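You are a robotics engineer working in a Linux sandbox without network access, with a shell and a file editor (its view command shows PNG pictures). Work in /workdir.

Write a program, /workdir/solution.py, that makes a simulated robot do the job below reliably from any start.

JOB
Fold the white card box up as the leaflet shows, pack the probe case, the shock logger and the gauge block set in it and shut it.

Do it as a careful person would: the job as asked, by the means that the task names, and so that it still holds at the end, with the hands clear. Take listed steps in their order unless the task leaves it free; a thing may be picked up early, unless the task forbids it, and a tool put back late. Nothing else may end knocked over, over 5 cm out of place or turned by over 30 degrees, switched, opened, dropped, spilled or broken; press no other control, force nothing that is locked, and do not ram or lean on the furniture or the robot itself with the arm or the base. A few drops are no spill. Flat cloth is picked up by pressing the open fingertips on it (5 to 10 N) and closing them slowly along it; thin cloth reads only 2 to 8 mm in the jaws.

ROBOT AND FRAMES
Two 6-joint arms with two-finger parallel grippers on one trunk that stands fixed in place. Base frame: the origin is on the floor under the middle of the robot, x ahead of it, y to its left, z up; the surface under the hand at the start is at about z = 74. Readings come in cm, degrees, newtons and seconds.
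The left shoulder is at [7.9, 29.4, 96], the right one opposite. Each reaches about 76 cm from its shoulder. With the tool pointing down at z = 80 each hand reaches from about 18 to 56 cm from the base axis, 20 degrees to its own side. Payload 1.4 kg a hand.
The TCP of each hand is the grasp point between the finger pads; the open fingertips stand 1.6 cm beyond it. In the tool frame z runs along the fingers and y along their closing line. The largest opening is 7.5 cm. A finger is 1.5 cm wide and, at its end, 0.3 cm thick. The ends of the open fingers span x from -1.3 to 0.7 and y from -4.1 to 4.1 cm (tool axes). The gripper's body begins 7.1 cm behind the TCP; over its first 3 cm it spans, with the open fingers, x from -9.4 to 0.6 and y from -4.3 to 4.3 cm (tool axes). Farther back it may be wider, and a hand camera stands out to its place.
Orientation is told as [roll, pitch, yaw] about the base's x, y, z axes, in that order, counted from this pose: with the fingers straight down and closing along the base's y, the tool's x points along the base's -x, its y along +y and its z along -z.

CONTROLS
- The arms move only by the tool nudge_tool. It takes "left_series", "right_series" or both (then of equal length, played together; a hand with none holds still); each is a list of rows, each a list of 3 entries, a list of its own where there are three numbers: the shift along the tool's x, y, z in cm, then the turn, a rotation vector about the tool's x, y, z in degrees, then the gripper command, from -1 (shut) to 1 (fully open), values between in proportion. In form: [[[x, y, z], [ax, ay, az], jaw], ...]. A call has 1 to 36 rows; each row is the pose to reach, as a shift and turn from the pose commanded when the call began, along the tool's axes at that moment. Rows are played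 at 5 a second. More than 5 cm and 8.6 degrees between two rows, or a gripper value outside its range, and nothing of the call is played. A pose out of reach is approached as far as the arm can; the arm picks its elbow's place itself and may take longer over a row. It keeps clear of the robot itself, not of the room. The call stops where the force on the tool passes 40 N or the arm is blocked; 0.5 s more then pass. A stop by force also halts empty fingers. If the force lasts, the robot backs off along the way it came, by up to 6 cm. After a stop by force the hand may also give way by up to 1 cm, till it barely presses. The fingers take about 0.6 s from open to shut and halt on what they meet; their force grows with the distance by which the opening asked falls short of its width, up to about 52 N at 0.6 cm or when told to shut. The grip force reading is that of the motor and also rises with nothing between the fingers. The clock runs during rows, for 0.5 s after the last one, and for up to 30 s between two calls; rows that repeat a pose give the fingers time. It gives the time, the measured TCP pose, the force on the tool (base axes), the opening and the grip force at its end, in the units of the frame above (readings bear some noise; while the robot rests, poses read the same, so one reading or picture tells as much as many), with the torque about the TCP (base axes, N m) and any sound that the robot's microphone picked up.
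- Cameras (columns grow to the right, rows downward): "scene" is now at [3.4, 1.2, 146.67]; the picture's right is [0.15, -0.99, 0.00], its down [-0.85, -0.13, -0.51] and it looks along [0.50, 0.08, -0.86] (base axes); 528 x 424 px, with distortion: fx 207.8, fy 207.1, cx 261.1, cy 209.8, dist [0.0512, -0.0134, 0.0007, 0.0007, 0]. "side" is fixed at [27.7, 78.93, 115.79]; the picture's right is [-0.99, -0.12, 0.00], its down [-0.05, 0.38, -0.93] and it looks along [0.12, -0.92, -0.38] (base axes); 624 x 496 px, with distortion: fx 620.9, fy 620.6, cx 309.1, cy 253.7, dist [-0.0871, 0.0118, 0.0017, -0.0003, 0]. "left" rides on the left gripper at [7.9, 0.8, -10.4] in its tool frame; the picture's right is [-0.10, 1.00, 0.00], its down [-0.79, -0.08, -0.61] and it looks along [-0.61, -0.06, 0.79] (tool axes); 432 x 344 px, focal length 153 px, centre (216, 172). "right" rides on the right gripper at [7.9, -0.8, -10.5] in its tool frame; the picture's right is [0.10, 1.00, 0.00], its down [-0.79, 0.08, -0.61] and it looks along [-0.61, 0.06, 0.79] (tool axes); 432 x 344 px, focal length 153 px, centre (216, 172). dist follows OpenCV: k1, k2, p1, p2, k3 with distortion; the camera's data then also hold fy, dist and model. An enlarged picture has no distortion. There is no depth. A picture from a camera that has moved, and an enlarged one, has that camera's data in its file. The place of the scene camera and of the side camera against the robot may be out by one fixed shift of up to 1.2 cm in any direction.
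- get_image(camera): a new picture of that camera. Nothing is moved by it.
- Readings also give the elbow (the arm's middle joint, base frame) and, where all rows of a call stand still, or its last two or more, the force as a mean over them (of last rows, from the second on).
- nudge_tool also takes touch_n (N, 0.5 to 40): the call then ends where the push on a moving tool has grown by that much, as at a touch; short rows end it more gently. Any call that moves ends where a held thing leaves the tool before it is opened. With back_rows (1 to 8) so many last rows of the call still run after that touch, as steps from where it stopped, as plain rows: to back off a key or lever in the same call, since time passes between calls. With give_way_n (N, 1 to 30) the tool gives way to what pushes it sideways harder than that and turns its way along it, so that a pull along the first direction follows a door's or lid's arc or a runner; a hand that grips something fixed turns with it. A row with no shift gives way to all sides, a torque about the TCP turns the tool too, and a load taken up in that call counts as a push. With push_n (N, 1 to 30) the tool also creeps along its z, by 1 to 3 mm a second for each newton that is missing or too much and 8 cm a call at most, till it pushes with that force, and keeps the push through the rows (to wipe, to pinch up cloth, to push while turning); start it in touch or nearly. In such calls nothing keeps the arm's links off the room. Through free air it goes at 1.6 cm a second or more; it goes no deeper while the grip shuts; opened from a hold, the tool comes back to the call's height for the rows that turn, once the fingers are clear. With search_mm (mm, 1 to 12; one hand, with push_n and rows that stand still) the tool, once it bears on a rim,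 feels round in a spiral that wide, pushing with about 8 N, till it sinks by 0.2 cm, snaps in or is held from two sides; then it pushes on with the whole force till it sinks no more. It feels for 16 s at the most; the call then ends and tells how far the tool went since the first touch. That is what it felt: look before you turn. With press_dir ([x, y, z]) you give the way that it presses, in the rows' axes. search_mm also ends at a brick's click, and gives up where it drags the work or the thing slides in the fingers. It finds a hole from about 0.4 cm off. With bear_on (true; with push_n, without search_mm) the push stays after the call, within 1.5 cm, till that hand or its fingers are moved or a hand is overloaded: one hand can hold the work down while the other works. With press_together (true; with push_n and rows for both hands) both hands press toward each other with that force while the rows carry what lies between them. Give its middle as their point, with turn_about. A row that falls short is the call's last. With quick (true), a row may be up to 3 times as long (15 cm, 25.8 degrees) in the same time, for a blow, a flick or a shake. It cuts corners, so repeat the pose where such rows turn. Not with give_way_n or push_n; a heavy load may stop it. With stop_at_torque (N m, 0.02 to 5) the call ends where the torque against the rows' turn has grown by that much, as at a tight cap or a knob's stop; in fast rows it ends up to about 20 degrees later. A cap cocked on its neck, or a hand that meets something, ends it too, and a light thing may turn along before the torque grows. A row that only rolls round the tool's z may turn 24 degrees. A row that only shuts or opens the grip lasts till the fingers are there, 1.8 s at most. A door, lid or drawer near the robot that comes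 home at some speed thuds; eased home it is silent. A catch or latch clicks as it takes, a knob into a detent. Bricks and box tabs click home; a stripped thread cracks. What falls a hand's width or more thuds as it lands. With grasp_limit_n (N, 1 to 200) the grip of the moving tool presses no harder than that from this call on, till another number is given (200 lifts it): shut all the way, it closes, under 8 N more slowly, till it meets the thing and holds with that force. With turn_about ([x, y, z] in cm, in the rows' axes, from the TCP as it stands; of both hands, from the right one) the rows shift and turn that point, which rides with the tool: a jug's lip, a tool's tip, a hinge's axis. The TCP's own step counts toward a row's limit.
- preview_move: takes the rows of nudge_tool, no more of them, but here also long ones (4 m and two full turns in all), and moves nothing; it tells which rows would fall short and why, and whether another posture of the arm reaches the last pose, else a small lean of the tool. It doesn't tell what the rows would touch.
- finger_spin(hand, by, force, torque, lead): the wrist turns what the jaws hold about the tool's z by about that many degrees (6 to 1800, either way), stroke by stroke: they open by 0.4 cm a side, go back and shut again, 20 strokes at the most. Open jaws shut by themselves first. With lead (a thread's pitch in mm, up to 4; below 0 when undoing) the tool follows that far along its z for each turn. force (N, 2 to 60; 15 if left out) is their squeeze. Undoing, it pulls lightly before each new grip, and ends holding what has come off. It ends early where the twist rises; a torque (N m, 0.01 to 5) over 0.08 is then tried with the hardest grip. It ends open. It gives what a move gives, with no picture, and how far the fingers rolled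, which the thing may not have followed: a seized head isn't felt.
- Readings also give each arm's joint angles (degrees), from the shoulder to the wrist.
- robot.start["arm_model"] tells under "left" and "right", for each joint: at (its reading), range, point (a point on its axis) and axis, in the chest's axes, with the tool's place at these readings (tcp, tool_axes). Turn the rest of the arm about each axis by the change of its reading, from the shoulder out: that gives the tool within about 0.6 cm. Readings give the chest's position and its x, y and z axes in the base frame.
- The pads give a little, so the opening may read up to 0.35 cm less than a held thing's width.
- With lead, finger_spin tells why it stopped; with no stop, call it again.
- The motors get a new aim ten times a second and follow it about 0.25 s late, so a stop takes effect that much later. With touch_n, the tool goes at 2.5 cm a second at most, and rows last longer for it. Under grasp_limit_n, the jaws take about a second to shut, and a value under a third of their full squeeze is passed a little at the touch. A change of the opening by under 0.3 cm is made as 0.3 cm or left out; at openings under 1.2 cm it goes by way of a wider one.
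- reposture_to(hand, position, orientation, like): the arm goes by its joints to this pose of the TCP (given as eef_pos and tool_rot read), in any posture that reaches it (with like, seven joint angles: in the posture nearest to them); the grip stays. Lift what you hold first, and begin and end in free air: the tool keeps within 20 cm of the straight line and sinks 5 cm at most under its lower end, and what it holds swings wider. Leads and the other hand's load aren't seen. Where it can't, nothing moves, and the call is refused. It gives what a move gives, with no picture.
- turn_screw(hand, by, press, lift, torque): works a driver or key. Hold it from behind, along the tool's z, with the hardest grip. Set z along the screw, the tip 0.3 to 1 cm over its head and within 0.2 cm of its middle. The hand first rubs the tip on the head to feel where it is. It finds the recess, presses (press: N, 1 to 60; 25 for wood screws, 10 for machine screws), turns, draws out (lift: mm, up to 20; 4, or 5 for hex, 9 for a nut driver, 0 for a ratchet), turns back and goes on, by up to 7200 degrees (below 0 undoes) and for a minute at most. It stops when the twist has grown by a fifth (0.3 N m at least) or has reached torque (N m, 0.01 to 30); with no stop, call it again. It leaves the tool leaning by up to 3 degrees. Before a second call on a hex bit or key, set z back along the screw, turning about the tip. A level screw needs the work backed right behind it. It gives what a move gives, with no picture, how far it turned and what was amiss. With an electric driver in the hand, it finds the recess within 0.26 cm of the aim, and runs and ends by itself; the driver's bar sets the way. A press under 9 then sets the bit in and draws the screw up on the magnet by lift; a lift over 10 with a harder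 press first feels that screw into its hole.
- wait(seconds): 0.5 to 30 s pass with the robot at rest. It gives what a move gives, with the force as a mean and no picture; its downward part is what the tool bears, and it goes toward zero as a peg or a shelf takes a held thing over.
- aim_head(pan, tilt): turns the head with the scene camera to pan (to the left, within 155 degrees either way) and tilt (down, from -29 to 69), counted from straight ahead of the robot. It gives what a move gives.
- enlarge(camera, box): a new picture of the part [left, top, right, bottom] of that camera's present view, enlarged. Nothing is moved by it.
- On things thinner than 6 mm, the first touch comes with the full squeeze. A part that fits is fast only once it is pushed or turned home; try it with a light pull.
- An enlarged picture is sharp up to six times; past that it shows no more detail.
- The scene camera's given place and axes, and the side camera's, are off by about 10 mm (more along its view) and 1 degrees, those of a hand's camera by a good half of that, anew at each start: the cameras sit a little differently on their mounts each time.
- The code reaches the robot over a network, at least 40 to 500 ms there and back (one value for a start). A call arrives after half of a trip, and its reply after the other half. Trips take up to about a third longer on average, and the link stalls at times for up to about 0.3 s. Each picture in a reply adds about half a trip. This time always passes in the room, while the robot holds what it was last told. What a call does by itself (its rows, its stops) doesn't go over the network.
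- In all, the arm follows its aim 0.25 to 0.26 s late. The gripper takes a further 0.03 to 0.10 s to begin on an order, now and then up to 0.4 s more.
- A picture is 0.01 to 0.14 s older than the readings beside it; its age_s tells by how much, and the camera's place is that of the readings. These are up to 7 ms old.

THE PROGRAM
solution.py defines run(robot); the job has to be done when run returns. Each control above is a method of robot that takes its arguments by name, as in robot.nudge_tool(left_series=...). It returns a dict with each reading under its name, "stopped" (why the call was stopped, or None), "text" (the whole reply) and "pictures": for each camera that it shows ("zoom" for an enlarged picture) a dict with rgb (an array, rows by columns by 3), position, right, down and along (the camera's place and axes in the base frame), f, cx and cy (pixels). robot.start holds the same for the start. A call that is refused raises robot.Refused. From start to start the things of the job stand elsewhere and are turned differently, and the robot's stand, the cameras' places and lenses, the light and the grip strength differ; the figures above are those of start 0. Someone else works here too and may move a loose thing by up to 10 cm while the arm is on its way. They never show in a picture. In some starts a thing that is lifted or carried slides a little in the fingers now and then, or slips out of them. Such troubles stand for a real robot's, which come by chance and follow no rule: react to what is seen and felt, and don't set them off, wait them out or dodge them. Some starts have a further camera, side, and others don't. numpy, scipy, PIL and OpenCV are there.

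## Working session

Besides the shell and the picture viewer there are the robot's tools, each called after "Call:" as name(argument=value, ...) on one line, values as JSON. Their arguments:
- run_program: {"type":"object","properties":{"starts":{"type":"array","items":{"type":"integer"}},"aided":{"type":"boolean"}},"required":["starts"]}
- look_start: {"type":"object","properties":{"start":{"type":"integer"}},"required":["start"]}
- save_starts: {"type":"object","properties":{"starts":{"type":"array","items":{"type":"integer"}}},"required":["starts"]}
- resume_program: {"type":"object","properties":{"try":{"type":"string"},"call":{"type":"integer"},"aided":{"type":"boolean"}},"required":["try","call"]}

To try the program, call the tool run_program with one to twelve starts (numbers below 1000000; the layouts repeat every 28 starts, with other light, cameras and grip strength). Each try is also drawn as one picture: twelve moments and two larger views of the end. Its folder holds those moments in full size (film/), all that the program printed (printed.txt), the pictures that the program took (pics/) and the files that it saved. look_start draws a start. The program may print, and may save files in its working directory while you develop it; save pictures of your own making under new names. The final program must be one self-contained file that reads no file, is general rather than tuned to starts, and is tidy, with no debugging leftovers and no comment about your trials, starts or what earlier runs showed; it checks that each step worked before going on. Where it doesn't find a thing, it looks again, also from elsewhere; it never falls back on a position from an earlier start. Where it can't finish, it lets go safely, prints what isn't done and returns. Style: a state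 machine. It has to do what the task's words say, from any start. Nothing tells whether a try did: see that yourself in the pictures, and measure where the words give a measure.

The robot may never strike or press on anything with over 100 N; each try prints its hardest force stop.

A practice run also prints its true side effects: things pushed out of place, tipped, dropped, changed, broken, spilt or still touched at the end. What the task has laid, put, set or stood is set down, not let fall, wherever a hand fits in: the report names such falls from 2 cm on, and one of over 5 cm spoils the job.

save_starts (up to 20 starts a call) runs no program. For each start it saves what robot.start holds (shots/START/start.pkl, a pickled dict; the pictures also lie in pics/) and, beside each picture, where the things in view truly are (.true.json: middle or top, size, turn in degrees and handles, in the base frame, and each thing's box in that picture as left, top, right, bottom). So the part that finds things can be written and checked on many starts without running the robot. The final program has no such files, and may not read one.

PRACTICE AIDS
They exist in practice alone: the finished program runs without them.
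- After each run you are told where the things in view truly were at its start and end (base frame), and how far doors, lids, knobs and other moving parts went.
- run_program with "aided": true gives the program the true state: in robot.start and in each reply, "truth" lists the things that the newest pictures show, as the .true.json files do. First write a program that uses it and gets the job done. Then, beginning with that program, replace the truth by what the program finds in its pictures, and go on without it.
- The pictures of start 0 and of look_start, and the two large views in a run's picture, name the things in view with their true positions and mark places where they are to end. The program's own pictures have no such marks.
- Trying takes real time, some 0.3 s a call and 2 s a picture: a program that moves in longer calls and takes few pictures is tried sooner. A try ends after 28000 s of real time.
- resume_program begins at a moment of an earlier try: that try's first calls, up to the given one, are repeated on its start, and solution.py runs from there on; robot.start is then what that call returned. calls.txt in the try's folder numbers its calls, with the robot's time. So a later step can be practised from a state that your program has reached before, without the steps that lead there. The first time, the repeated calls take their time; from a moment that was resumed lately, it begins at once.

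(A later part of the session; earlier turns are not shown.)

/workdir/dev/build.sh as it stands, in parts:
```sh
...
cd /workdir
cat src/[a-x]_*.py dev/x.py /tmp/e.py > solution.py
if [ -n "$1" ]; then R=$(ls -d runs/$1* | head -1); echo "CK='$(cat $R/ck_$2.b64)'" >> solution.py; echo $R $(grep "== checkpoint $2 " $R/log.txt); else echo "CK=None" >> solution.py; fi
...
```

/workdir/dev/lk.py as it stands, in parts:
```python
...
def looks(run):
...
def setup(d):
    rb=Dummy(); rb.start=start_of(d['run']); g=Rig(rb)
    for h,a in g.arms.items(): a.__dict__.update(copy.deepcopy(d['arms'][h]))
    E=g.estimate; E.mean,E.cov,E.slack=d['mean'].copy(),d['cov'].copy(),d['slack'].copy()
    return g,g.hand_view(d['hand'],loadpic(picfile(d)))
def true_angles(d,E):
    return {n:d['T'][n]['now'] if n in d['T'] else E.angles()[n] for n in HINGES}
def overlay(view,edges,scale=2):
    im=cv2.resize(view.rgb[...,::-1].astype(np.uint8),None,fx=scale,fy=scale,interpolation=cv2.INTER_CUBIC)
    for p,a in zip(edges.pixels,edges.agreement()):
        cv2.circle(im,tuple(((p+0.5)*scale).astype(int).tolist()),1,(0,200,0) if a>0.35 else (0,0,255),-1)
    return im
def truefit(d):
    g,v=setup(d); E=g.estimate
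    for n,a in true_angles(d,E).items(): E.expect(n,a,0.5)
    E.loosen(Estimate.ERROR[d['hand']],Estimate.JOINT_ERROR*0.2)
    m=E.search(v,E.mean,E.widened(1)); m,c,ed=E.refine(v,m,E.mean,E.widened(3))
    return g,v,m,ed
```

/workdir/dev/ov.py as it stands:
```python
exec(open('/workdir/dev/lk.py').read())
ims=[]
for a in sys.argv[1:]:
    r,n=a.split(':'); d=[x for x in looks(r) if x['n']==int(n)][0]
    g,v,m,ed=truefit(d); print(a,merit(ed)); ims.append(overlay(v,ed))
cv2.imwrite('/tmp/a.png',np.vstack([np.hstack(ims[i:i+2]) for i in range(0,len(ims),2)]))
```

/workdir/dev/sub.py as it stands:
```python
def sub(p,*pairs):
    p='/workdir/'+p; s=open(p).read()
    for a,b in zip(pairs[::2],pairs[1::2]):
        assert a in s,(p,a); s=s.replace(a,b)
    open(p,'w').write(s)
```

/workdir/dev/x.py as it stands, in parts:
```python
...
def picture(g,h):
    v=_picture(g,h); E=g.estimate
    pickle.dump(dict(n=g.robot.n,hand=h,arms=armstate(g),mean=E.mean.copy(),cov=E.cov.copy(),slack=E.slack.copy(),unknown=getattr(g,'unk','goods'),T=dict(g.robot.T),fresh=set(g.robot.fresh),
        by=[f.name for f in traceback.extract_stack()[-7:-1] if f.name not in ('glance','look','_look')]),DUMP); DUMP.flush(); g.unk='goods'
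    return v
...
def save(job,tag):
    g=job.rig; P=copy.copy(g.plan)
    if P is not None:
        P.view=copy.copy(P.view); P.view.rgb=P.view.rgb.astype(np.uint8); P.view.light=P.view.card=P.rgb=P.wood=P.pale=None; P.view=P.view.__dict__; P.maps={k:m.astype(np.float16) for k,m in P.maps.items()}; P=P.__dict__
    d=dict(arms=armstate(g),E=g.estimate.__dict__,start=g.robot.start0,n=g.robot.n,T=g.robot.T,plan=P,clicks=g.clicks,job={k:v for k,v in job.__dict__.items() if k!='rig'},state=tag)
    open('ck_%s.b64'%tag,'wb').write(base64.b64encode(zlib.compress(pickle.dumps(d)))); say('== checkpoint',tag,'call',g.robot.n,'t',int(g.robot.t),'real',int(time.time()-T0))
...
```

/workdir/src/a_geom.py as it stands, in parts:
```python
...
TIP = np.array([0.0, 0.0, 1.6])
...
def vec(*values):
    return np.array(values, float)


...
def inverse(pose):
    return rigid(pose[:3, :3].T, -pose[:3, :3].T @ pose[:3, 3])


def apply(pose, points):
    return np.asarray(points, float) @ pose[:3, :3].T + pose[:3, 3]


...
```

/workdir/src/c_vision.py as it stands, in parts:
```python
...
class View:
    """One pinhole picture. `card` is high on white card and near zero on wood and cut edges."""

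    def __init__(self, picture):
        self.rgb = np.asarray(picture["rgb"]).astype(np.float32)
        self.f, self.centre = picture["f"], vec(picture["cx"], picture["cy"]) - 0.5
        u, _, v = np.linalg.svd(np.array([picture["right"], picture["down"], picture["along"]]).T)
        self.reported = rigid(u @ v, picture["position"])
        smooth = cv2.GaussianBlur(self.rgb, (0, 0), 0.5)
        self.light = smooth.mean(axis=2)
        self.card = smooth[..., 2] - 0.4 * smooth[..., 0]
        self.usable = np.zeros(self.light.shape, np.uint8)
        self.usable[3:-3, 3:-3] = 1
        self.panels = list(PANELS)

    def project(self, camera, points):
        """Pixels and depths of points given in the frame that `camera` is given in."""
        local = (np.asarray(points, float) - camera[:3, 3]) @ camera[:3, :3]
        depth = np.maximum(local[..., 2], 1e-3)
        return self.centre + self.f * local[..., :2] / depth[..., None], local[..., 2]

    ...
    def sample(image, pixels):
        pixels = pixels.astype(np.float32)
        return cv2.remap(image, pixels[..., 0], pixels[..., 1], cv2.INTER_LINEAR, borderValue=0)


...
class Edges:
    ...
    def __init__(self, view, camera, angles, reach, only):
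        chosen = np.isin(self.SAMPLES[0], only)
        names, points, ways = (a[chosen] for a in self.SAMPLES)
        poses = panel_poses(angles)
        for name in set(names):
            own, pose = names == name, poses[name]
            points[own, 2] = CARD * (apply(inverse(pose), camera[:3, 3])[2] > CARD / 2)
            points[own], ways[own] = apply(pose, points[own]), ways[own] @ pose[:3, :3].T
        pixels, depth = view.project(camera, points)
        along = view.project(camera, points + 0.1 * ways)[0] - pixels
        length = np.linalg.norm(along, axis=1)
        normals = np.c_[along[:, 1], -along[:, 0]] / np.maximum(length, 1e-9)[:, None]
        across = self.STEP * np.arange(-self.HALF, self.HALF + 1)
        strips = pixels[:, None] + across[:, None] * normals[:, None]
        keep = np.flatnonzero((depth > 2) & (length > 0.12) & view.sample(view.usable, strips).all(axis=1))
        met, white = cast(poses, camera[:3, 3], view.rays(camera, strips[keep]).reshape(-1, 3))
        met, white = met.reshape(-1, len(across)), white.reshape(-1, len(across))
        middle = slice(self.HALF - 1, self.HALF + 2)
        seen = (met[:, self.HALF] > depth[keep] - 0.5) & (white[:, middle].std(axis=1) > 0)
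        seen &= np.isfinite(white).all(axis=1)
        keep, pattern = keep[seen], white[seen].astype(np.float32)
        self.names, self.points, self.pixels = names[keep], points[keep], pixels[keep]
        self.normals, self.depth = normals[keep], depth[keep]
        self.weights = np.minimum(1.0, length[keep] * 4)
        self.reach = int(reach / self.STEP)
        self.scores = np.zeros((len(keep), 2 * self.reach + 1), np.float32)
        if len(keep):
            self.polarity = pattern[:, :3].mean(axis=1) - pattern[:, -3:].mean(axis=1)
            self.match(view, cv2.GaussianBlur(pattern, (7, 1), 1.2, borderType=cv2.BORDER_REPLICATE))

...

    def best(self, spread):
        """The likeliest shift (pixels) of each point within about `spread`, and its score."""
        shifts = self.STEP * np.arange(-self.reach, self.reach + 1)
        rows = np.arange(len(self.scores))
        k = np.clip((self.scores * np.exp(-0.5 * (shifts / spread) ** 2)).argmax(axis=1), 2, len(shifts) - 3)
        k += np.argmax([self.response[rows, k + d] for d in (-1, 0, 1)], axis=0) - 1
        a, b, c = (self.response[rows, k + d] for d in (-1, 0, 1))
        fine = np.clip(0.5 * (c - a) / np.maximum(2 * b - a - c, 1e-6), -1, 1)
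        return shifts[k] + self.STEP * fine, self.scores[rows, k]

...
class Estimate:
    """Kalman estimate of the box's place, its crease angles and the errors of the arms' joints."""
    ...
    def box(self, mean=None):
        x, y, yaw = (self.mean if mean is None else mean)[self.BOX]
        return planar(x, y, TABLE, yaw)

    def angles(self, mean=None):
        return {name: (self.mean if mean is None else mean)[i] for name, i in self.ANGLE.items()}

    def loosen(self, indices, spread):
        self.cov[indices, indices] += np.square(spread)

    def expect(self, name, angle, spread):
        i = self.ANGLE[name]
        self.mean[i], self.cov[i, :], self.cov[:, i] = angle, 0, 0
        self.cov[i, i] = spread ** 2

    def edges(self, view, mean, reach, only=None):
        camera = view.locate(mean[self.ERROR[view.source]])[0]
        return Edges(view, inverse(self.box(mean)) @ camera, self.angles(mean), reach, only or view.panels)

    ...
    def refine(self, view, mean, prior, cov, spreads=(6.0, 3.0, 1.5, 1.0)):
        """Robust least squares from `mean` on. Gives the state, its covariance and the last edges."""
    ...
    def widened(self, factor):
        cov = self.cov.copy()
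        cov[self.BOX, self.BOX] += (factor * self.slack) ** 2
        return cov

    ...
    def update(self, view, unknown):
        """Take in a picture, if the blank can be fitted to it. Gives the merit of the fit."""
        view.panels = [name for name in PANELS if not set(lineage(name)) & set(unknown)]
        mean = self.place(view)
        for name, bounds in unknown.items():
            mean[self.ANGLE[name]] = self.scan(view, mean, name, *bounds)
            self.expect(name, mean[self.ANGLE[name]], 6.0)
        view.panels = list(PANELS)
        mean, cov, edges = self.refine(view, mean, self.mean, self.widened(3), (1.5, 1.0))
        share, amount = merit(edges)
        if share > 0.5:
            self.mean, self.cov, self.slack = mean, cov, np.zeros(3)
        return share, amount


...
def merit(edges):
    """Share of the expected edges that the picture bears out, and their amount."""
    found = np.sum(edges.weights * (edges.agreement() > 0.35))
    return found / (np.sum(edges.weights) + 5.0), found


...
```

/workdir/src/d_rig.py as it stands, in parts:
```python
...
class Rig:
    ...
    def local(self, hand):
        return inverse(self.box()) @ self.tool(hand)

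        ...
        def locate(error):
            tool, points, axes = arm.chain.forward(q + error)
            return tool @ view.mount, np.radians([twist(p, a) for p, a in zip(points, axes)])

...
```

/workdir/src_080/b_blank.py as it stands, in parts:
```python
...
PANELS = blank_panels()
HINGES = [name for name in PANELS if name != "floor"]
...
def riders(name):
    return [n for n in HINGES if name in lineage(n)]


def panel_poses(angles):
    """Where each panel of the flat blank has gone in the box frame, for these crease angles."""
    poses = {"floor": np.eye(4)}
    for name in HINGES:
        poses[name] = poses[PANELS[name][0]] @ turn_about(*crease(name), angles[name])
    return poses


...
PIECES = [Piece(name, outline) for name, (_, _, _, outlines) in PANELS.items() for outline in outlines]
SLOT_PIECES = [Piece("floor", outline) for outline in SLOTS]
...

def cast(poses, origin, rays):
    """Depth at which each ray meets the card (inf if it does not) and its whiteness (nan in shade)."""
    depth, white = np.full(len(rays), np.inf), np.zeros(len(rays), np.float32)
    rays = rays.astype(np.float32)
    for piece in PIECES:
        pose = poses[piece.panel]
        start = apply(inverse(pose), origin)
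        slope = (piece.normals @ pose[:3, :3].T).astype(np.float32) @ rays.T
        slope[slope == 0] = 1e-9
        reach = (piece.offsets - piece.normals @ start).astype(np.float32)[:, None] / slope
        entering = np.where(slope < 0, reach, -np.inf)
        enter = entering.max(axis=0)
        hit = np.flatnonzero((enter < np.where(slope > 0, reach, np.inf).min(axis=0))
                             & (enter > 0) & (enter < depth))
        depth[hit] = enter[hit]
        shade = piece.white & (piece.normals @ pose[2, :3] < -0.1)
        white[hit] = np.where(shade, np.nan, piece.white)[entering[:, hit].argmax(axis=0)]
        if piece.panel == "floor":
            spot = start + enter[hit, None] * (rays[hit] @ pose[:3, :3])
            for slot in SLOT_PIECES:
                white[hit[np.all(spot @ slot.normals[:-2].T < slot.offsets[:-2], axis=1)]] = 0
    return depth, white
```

```bash
cd /workdir; cp -r src src_083; python3 - <<'E'
exec(open('/workdir/dev/sub.py').read())
s=open('src/b_blank.py').read()
i=s.index('def cast(')
s=s[:i]+'''# Tones as in View.tone, against white card that faces up.
WOOD_TONE, CUT_TONE = (-0.38, -0.8), (-0.8, -0.8)


def face_tones(piece, pose):
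    """Faces darken as they turn from the lamps, and the outer ones take on the table's colour."""
    rise = piece.normals @ pose[2, :3]
    tones = np.c_[np.interp(rise, (-1, 0, 0.4, 0.85), (-1.2, -0.57, -0.42, 0)), np.interp(rise, (-1, 0, 0.8), (-0.8, -0.15, 0))]
    tones[-1] += np.interp(rise[-1], (-1, 0, 0.6), (0, 1, 0)) * vec(-0.25, -0.3)
    tones[~piece.white] = CUT_TONE
    return tones


def cast(poses, origin, rays):
    """Depth at which each ray meets the card (inf if it does not) and the tone to be seen there."""
    depth, tone = np.full(len(rays), np.inf), np.tile(np.float32(WOOD_TONE), (len(rays), 1))
    rays = rays.astype(np.float32)
    for piece in PIECES:
        pose = poses[piece.panel]
        start = apply(inverse(pose), origin)
        slope = (piece.normals @ pose[:3, :3].T).astype(np.float32) @ rays.T
        slope[slope == 0] = 1e-9
        reach = (piece.offsets - piece.normals @ start).astype(np.float32)[:, None] / slope
        entering = np.where(slope < 0, reach, -np.inf)
        enter = entering.max(axis=0)
        hit = np.flatnonzero((enter < np.where(slope > 0, reach, np.inf).min(axis=0))
                             & (enter > 0) & (enter < depth))
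        depth[hit] = enter[hit]
        tone[hit] = face_tones(piece, pose)[entering[:, hit].argmax(axis=0)]
        if piece.panel == "floor":
            spot = start + enter[hit, None] * (rays[hit] @ pose[:3, :3])
            for slot in SLOT_PIECES:
                tone[hit[np.all(spot @ slot.normals[:-2].T < slot.offsets[:-2], axis=1)]] = CUT_TONE
    return depth, tone
'''
open('src/b_blank.py','w').write(s)
s=open('src/c_vision.py').read()
i=s.index('        met, white = cast('); j=s.index('    def best(self')
s=s[:i]+'''        met, tone = cast(poses, camera[:3, 3], view.rays(camera, strips[keep]).reshape(-1, 3))
        met, tone = met.reshape(-1, len(across)), tone.reshape(-1, len(across), 2)
        contrast = np.linalg.norm(np.ptp(tone[:, self.HALF - 2:self.HALF + 3], axis=1), axis=1)
        seen = (met[:, self.HALF] > depth[keep] - 0.5) & (contrast > 0.25)
        keep, pattern = keep[seen], tone[seen]
        self.names, self.points, self.pixels = names[keep], points[keep], pixels[keep]
        self.normals, self.depth = normals[keep], depth[keep]
        self.weights = np.minimum(1.0, length[keep] * 4)
        self.reach = int(reach / self.STEP)
        self.scores = np.zeros((len(keep), 2 * self.reach + 1), np.float32)
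        if len(keep):
            self.polarity = 2 * (pattern[:, :3, 0].mean(axis=1) - pattern[:, -3:, 0].mean(axis=1))
            self.match(view, cv2.GaussianBlur(pattern, (7, 1), 1.2, borderType=cv2.BORDER_REPLICATE))

    def match(self, view, pattern):
        """Score from 0 to 1 of each edge point for each shift along its normal."""
        across = self.STEP * np.arange(-self.HALF - self.reach, self.HALF + self.reach + 1)
        strips = self.pixels[:, None] + across[:, None] * self.normals[:, None]
        along = self.normals[:, None, ::-1] * (1.5, -1.5)

        def windows(profiles):
            return np.lib.stride_tricks.sliding_window_view(profiles, pattern.shape[1], axis=1)

        tone = windows(sum(view.sample(view.tone, strips + k * along) for k in (-1, 0, 1)) / 3)
        pattern = pattern - pattern.mean(axis=1, keepdims=True)
        energy = np.sum(pattern ** 2, axis=1)[:, None] + 1e-6
        total = energy.sum(axis=2)
        response = np.einsum("nsck,nkc->nsc", tone, pattern)
        likeness = response / np.sqrt(energy * pattern.shape[1]) / (tone.std(axis=3) + 0.012)
        self.response = response.sum(axis=2) / total
        self.weights = self.weights * np.clip(total[:, 0] / 1.2, 0.2, 1)
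        self.scores = (np.clip(np.sum(likeness * energy, axis=2) / total, 0, 1) ** 2
                       * np.clip((self.response - 0.15) / 0.3, 0, 1)
                       * windows(view.sample(view.usable, strips)).all(axis=2))

'''+s[j:]
open('src/c_vision.py','w').write(s)
sub('src/c_vision.py','''"""One pinhole picture. `card` is high on white card and near zero on wood and cut edges."""''','''"""One pinhole picture. `tone` holds the logarithms of its brightness and its blueness."""''',
'''        self.card = smooth[..., 2] - 0.4 * smooth[..., 0]
''','''        self.tone = np.dstack([np.log(self.light + 8), 2.5 * np.log((smooth[..., 2] + 8) / (smooth[..., 0] + 8))])
''')
sub('dev/x.py','P.view.light=P.view.card=','P.view.light=P.view.tone=')
E
python3 dev/ov.py 083_start0:111 083_start0:199 083_start0:186 083_start0:152
```

```text
083_start0:111 (np.float64(0.8223153437088022), np.float64(192.63349800925772))
083_start0:199 (np.float64(0.6392940167118426), np.float64(168.88055320084095))
083_start0:186 (np.float64(0.7873977917826002), np.float64(257.5730755361168))
083_start0:152 (np.float64(0.7093277397864013), np.float64(123.21667904808245))
```

View /tmp/a.png

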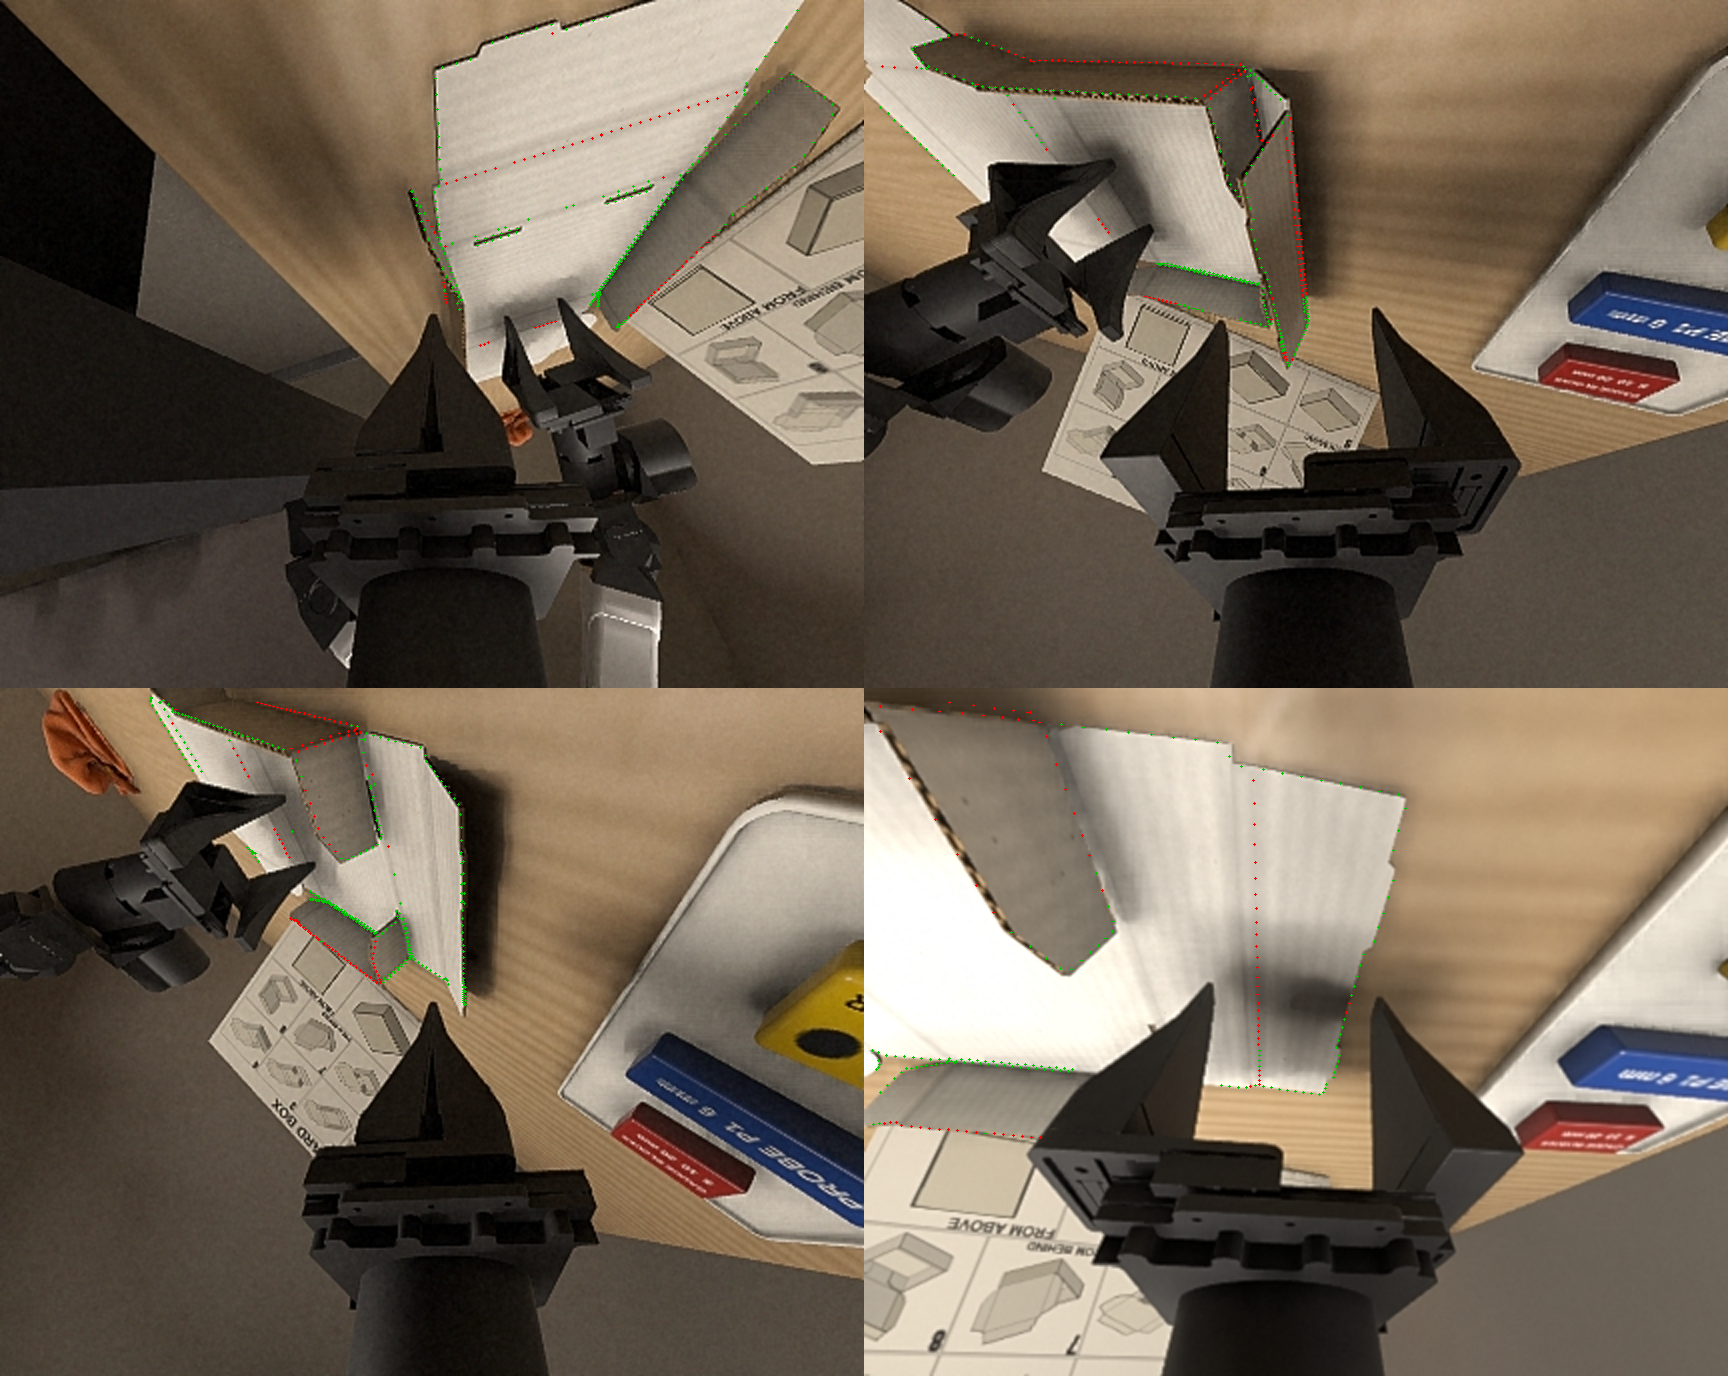

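```bash
cd /workdir; python3 - <<'E'
exec(open('/workdir/dev/sub.py').read())
sub('src/c_vision.py','''        across = self.STEP * np.arange(-self.HALF, self.HALF + 1)
        strips = pixels''','''        across = self.STEP * np.arange(-self.HALF, self.HALF + 1) + 0.02
        strips = pixels''',
'''        view.panels = list(PANELS)
        mean, cov, edges = self.refine(view, mean, self.mean, self.widened(3), (1.5, 1.0))
''','''        view.panels = list(PANELS)
        mean, cov, edges = self.refine(view, mean, self.mean, self.widened(3), (4.0, 2.5, 1.5, 1.0)[-4 if unknown else -2:])
''')
E
cat > dev/ev.py <<'E'
exec(open('/workdir/dev/lk.py').read())
ABB={'side+':'s+','side-':'s-','front ear+':'fe+','front ear-':'fe-','back ear+':'be+','back ear-':'be-','front':'F','top':'T','inner':'I','back':'B','lid':'L','flap':'fl','wing+':'w+','wing-':'w-'}
def prep(d,E):
    u=d['unknown'] or {}
    for n in u:
        if n.startswith('side') and u[n][0]>50:
            for e in riders(n)[1:]: E.expect(e,-18,8)
    if 'front' in u: E.expect('top',38,8); E.expect('inner',4,3)
for run in sys.argv[1:]:
    L=looks(run); ms=[]; t0=time.time()
    for d in L:
        if d['unknown']=='goods': continue
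        g,v=setup(d); E=g.estimate; h=d['hand']; arm=g.arms[h]
        E.loosen(Estimate.ERROR[h],Estimate.JOINT_ERROR*min(0.3,0.08+np.abs(arm.q-arm.seen_at).max()/200))
        for n in HINGES:
            if E.angles()[n]>20: E.loosen([E.ANGLE[n]],2.0)
        prep(d,E); E0=copy.deepcopy(E)
        r=E.update(v,d['unknown'] or {}); tip=apply(g.local(h),TIP); A=E.angles(); TA=true_angles(d,E)
        for n,a in TA.items(): E0.expect(n,a,0.5)
        m,c,ed=E0.refine(v,E0.mean*0+np.r_[E.mean[:3],E0.mean[3:17],E.mean[17:]],E0.mean,E0.widened(3),(3,1.5,1)); E0.mean=m; g.estimate=E0; ref=apply(g.local(h),TIP)
        bad={n:A[n]-TA[n] for n in HINGES if n in d['fresh'] and (abs(A[n]-TA[n])>3.5 or n in (d['unknown'] or {}))}
        ms.append(r[0]); b=d['T']['white card box']
        if bad or r[0]<0.65 or np.abs(tip-ref).max()>0.25: print(d['n'],h[0],d['by'][-1][:9],'m%.2f/%d'%r,'ref %.2f'%merit(ed)[0],(tip-ref).round(1),' '.join('%s=%d%+d'%(ABB[n],round(TA[n]),round(e)) for n,e in bad.items()))
    print(run,'merit',np.percentile(ms,[0,10,50]),'%.2f s/look'%((time.time()-t0)/len(L)))
E
export OMP_NUM_THREADS=1 OPENBLAS_NUM_THREADS=1; (python3 dev/ev.py 083_start0 083_start18 > /tmp/o1 & python3 dev/ev.py 083_start16 083_start27 > /tmp/o2; wait); cat /tmp/o1 /tmp/o2
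```

```text
25 r hover m0.96/137 ref 0.96 [-0. -0. -0.] s+=8-2
32 r hover m0.95/135 ref 0.95 [0. 0. 0.] s+=25-3
40 r hover m0.96/128 ref 0.96 [-0. -0.  0.] s+=41+0
48 r hover m0.90/161 ref 0.90 [ 0. -0. -0.] s+=71+0
60 r hover m0.88/166 ref 0.89 [ 0. -0.  0.] s+=89+0
69 r hover m0.96/161 ref 0.96 [ 0.   0.  -0.1] s-=6-6
76 r hover m0.96/151 ref 0.96 [0. 0. 0.] s-=22+0
84 r hover m0.97/151 ref 0.96 [-0.   0.1 -0. ] s-=41+3
91 r hover m0.90/178 ref 0.91 [ 0.   0.1 -0. ] s-=66+2
103 r hover m0.91/204 ref 0.91 [-0.1  0.1  0.1] s-=90+2
117 l fold_ear m0.90/227 ref 0.89 [-0.1  0.  -0.1] fe+=89+5
125 l fold_ear m0.87/178 ref 0.86 [-0.1 -0.  -0.2] s-=87+4 fe-=90+8
136 r hover m0.75/154 ref 0.75 [-0. -0. -0.] T=0-1
143 r hover m0.75/153 ref 0.77 [-0. -0. -0.] T=4-2
150 r hover m0.73/149 ref 0.75 [-0. -0. -0.] T=5-1
158 r hover m0.87/194 ref 0.88 [-0. -0.  0.] T=15+1
165 r hover m0.78/159 ref 0.79 [-0. -0.  0.] T=21+2
167 r stroke m0.63/110 ref 0.66 [-0. -0.  0.] 
172 r hover m0.82/160 ref 0.86 [ 0. -0. -0.] T=28+0
199 l watch_fro m0.64/170 ref 0.67 [-0.1 -0.2 -0. ] F=47+2 T=43-4
215 l lift_fron m0.54/109 ref 0.51 [-0.1  0.   0.1] 
083_start0 merit [0.54 0.69 0.87] 0.36 s/look
66 r hover m0.97/152 ref 0.97 [-0. -0. -0.] s+=12-3
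73 r hover m0.95/139 ref 0.95 [ 0.  0. -0.] s+=28-6
81 r hover m0.91/138 ref 0.91 [ 0. -0.  0.] s+=45+0
89 r hover m0.92/179 ref 0.93 [ 0. -0. -0.] s+=71+0
101 r hover m0.87/175 ref 0.89 [ 0. -0.  0.] s+=89+0
160 r hover m0.90/182 ref 0.89 [ 0.  0. -0.] s-=12-8
167 r hover m0.86/146 ref 0.85 [-0.  0.  0.] s-=28+1
175 r hover m0.91/160 ref 0.91 [-0.   0.1 -0. ] s-=38+2
183 r hover m0.91/206 ref 0.92 [ 0.   0.1 -0. ] s-=72+2
195 r hover m0.89/202 ref 0.88 [0.  0.1 0. ] s-=93+2 be-=-33+15
267 l fold_ear m0.93/232 ref 0.93 [-0.2 -0.  -0.1] fe+=86+2
275 l fold_ear m0.72/144 ref 0.77 [-0.1 -0.1 -0.1] s-=90+4 fe-=90+8
286 r hover m0.78/180 ref 0.77 [-0. -0. -0.] T=5-2
293 r hover m0.76/174 ref 0.76 [-0. -0.  0.] T=7+0
300 r hover m0.77/168 ref 0.75 [-0.  0.  0.] T=16+2
307 r hover m0.74/161 ref 0.75 [-0.2 -0.   0. ] T=24+9
083_start18 merit [0.72 0.78 0.9 ] 0.27 s/look
36 r hover m0.97/144 ref 0.97 [ 0. -0. -0.] s+=14-7
44 r hover m0.93/133 ref 0.93 [0. 0. 0.] s+=30-1
53 r hover m0.95/130 ref 0.95 [ 0. -0.  0.] s+=15+1
60 r hover m0.95/139 ref 0.95 [ 0. -0.  0.] s+=25+0
69 r hover m0.89/156 ref 0.89 [ 0. -0.  0.] s+=71+0
81 r hover m0.91/201 ref 0.92 [ 0. -0.  0.] s+=88+1
90 r hover m0.97/201 ref 0.97 [ 0.  0. -0.] s-=12-3
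97 r hover m0.97/190 ref 0.97 [-0.  0.  0.] s-=27+2
105 r hover m0.97/188 ref 0.97 [-0.   0.1 -0. ] s-=44+2
113 r hover m0.93/231 ref 0.93 [ 0.  0. -0.] s-=73+1
125 r hover m0.94/258 ref 0.94 [0.  0.1 0. ] s-=91+2
149 l fold_ear m0.77/167 ref 0.76 [-0.1 -0.  -0.1] fe+=90+9
171 l fold_ear m0.89/169 ref 0.85 [-0.3  0.1 -0. ] fe-=87+6
182 r hover m0.68/142 ref 0.70 [-0.  0.  0.] T=4-1
189 r hover m0.68/149 ref 0.67 [-0.  0.  0.] T=7+0
196 r hover m0.66/133 ref 0.69 [-0. -0.  0.] T=16+3
203 r hover m0.64/143 ref 0.65 [-0. -0.  0.] T=23+3
223 l watch_fro m0.52/111 ref 0.52 [-0.  0.  0.] F=51+0
249 l watch_fro m0.37/122 ref 0.74 [-0.  -0.4 -0. ] F=51-15 T=57-19 I=34-30
083_start16 merit [0.37 0.68 0.9 ] 0.38 s/look
69 r hover m0.97/154 ref 0.97 [ 0. -0. -0.] s+=10-3
76 r hover m0.97/151 ref 0.97 [ 0. -0.  0.] s+=24-3
85 r hover m0.90/169 ref 0.89 [ 0.1 -0.  -0. ] s+=68+0
97 r hover m0.91/187 ref 0.91 [ 0.1 -0.  -0. ] s+=88+0
151 r hover m0.96/178 ref 0.97 [-0.  0.  0.] s-=15-8
158 r hover m0.97/174 ref 0.97 [0. 0. 0.] s-=32+1
166 r hover m0.96/218 ref 0.96 [ 0.   0.1 -0. ] s-=67+1
178 r hover m0.89/189 ref 0.90 [-0.   0.1  0. ] s-=91+1
231 l fold_ear m0.93/235 ref 0.93 [-0.3 -0.1 -0.1] fe+=89+8
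314 l drag m0.86/245 ref 0.86 [-0.  0.  0.] s-=90+4
083_start27 merit [0.69 0.85 0.9 ] 0.23 s/look
```

```bash
cd /workdir; cat > dev/ov2.py <<'E'
exec(open('/workdir/dev/ev.py').read().split('for run in')[0])
ims=[]
for a in sys.argv[1:]:
    r,n=a.split(':'); d=[x for x in looks(r) if x['n']==int(n)][0]
    g,v,m,ed=truefit(d); a1=overlay(v,ed,4)
    g,v=setup(d); E=g.estimate; E.loosen(Estimate.ERROR[d['hand']],Estimate.JOINT_ERROR*0.2)
    for n in HINGES:
        if E.angles()[n]>20: E.loosen([E.ANGLE[n]],2.0)
    prep(d,E); print(E.update(v,d['unknown'] or {})); e2=E.edges(v,E.mean,3); a2=overlay(v,e2,4)
    own=np.isin(ed.names,sum([riders(n) for n in d['unknown'] or ['front']],[])); c=(ed.pixels[own].mean(0)*4).astype(int); x=np.clip(c[0]-350,0,a1.shape[1]-700); y=np.clip(c[1]-220,0,a1.shape[0]-440)
    ims.append(np.hstack([a1[y:y+440,x:x+700],a2[y:y+440,x:x+700]]))
cv2.imwrite('/tmp/a.png',np.vstack(ims))
E
python3 dev/ov2.py 083_start0:125 083_start16:149 083_start18:160
```

```text
(np.float64(0.8769965185815187), np.float64(179.67895964425756))
(np.float64(0.7674283583467143), np.float64(167.7012064448553))
(np.float64(0.896666664178078), np.float64(182.22580155730247))
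```

View /tmp/a.png

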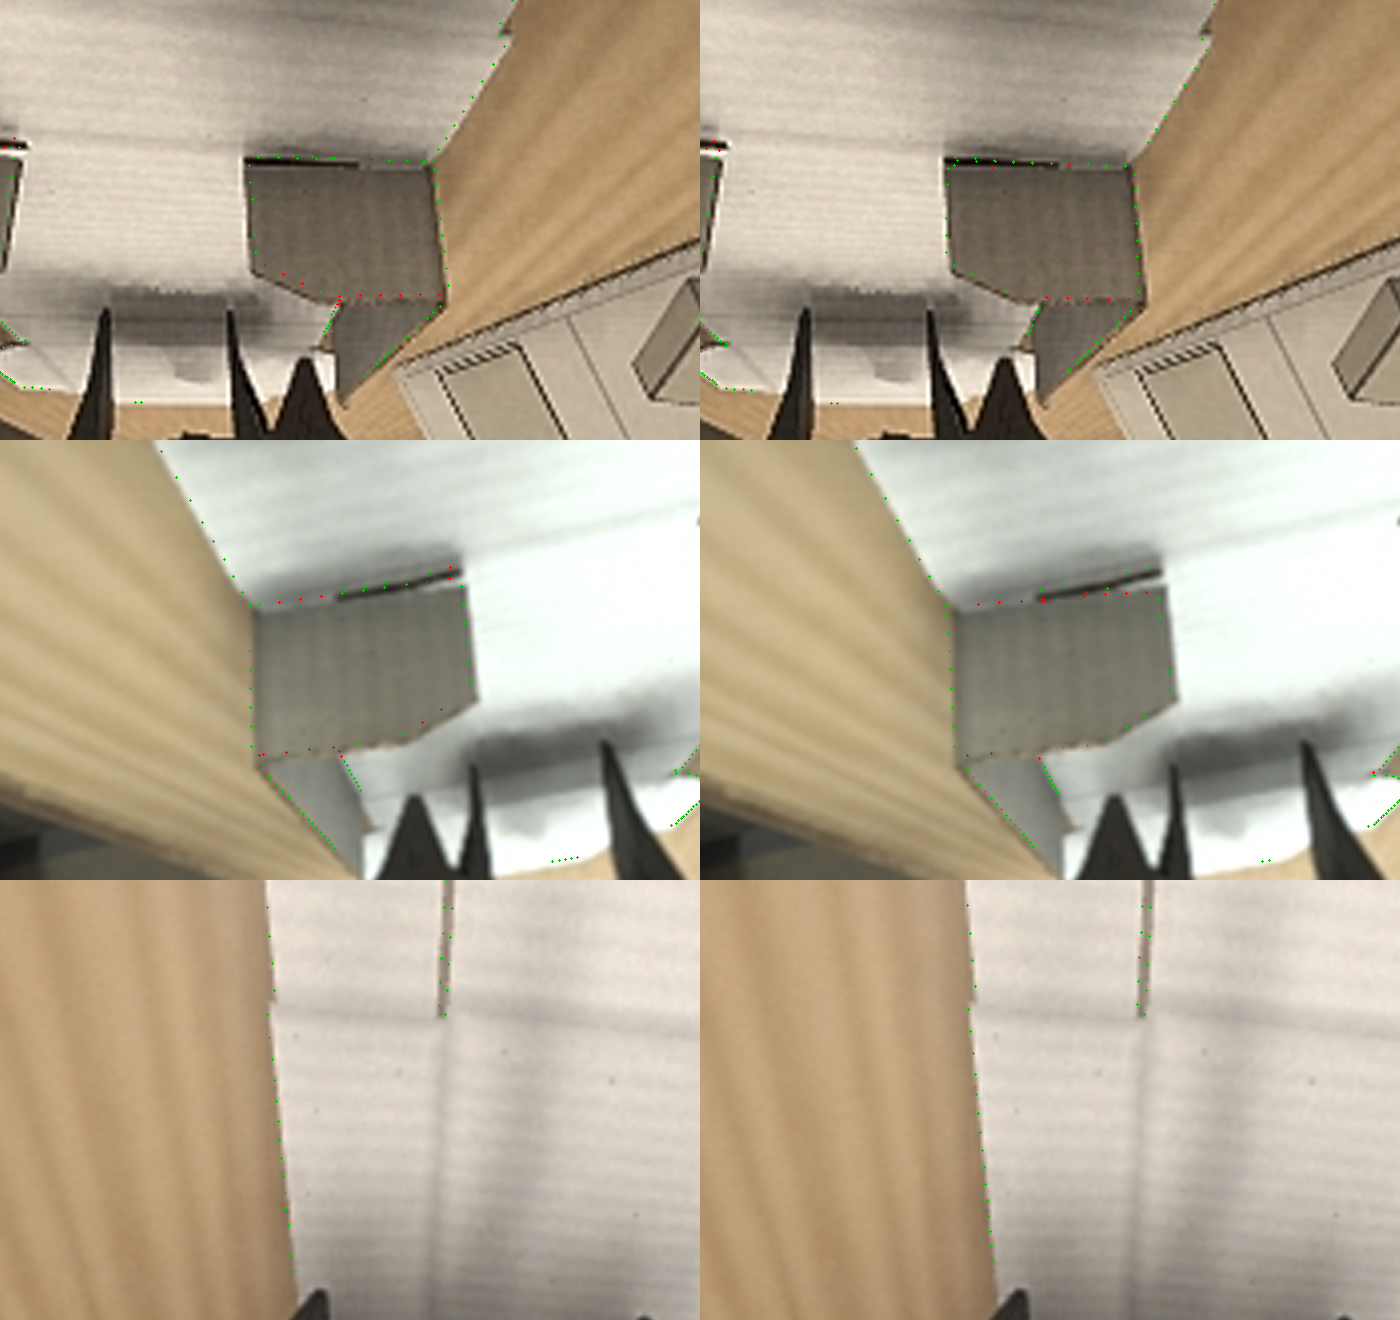

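```bash
cd /workdir; cat > dev/resid.py <<'E'
exec(open('/workdir/dev/lk.py').read())
R={}
for run in sys.argv[1:]:
  for d in looks(run)[::2]:
    if d['unknown']=='goods': continue
    g,v=setup(d); E=g.estimate; TA=true_angles(d,E)
    for n,a in TA.items(): E.expect(n,a,0.2)
    E.loosen(Estimate.ERROR[d['hand']],Estimate.JOINT_ERROR*0.2)
    m,c,ed=E.refine(v,E.mean,E.mean,E.widened(3),(4,2.5,1.5,1))
    if merit(ed)[0]<0.7: continue
    ed=E.edges(v,m,5); sh,sc=ed.best(3); sh=sh-m[E.BLOOM]*ed.polarity
    cam=inverse(E.box(m))@v.locate(m[E.ERROR[v.source]])[0]; P=panel_poses(E.angles(m))
    for k in np.flatnonzero(sc>0.45):
        n=ed.names[k]; p=apply(inverse(P[n]),ed.points[k])
        best=None
        for pi,pc in enumerate(PIECES+SLOT_PIECES):
            if pc.panel!=n: continue
            e=pc.normals[:-2]@p-pc.offsets[:-2]
            if abs(e.max())<0.01: best=(pc,e.argmax(),pi>=len(PIECES))
        if best is None: continue
        pc,e,slot=best; out=P[n][:3,:3]@pc.normals[e]
        dp=(v.project(cam,ed.points[k]+0.1*out)[0]-ed.pixels[k])@ed.normals[k]*10
        if abs(dp)<2.5: continue
        mid=(pc.corners[e]+pc.following[e])/2
        band=(cam[:3,3]-ed.points[k])@out>0
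        R.setdefault((str(n).rstrip('+-')+('*' if slot else ''),round(mid[0],1),round(abs(mid[1]),1),'up' if P[n][2,2]<0.7 else 'flat','band' if band else ''),[]).append(sh[k]/dp)
    R.setdefault(('bloom',),[]).append(m[E.BLOOM])
for k in sorted(R):
    if len(R[k])>40 and (abs(np.median(R[k]))>0.04 or k[0]=='bloom'): print(k,len(R[k]),'%.2f ±%.2f'%(np.median(R[k]),np.std(R[k])))
E
python3 dev/resid.py 083_start0 083_start16 083_start18 083_start27 | sed 's/np.float64//g'
```

```text
('back', (-13.1), (0.0), 'flat', '') 93 -0.05 ±0.12
('back ear', (-13.4), (11.1), 'flat', 'band') 88 0.06 ±0.11
('back ear', (-13.4), (11.1), 'up', '') 162 -0.17 ±0.24
('back ear', (-12.4), (13.3), 'flat', '') 130 0.09 ±0.06
('back ear', (-12.4), (13.3), 'flat', 'band') 53 0.04 ±0.03
('back ear', (-12.4), (13.3), 'up', '') 73 -0.08 ±0.16
('back ear', (-10.6), (9.4), 'flat', 'band') 396 -0.05 ±0.12
('back ear', (-10.6), (9.4), 'up', '') 777 -0.14 ±0.14
('back ear', (-9.6), (13.8), 'flat', '') 255 0.05 ±0.06
('back ear', (-7.8), (11.6), 'up', '') 76 0.12 ±0.22
('bloom',) 162 -0.30 ±0.10
('flap', (-30.4), (7.6), 'flat', '') 439 0.11 ±0.07
('floor', (0.0), (9.2), 'flat', '') 2652 -0.04 ±0.09
('floor', (8.2), (0.0), 'flat', '') 47 -0.04 ±0.18
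('floor*', (7.2), (5.0), 'flat', '') 320 -0.05 ±0.05
('floor*', (7.2), (5.0), 'flat', 'band') 465 -0.07 ±0.09
('floor*', (7.7), (5.0), 'flat', 'band') 323 -0.05 ±0.08
('front', (10.6), (9.2), 'flat', '') 908 0.10 ±0.12
('front ear', (7.8), (11.6), 'up', '') 55 -0.06 ±0.17
('front ear', (10.8), (9.4), 'flat', '') 113 -0.09 ±0.08
('front ear', (10.8), (9.4), 'flat', 'band') 256 -0.04 ±0.08
('front ear', (10.8), (9.4), 'up', '') 527 -0.13 ±0.16
('front ear', (12.6), (13.3), 'flat', '') 233 0.08 ±0.08
('front ear', (13.7), (11.0), 'flat', '') 230 0.05 ±0.07
('front ear', (13.7), (11.0), 'flat', 'band') 60 0.05 ±0.04
('front ear', (13.7), (11.0), 'up', '') 283 -0.05 ±0.13
('inner', (16.0), (8.6), 'flat', '') 858 0.09 ±0.07
('inner', (18.2), (5.0), 'flat', 'band') 67 -0.23 ±0.13
('inner', (18.3), (0.0), 'flat', '') 559 0.05 ±0.09
('side', (0.0), (9.2), 'up', '') 2831 -0.07 ±0.14
('side', (0.0), (14.0), 'up', 'band') 2669 -0.06 ±0.15
('top', (13.4), (8.7), 'flat', '') 121 0.10 ±0.10
('wing', (-26.8), (10.8), 'flat', '') 249 0.09 ±0.08
('wing', (-22.0), (12.8), 'flat', '') 1040 0.06 ±0.09
('wing', (-14.8), (10.8), 'flat', 'band') 83 0.04 ±0.09
```

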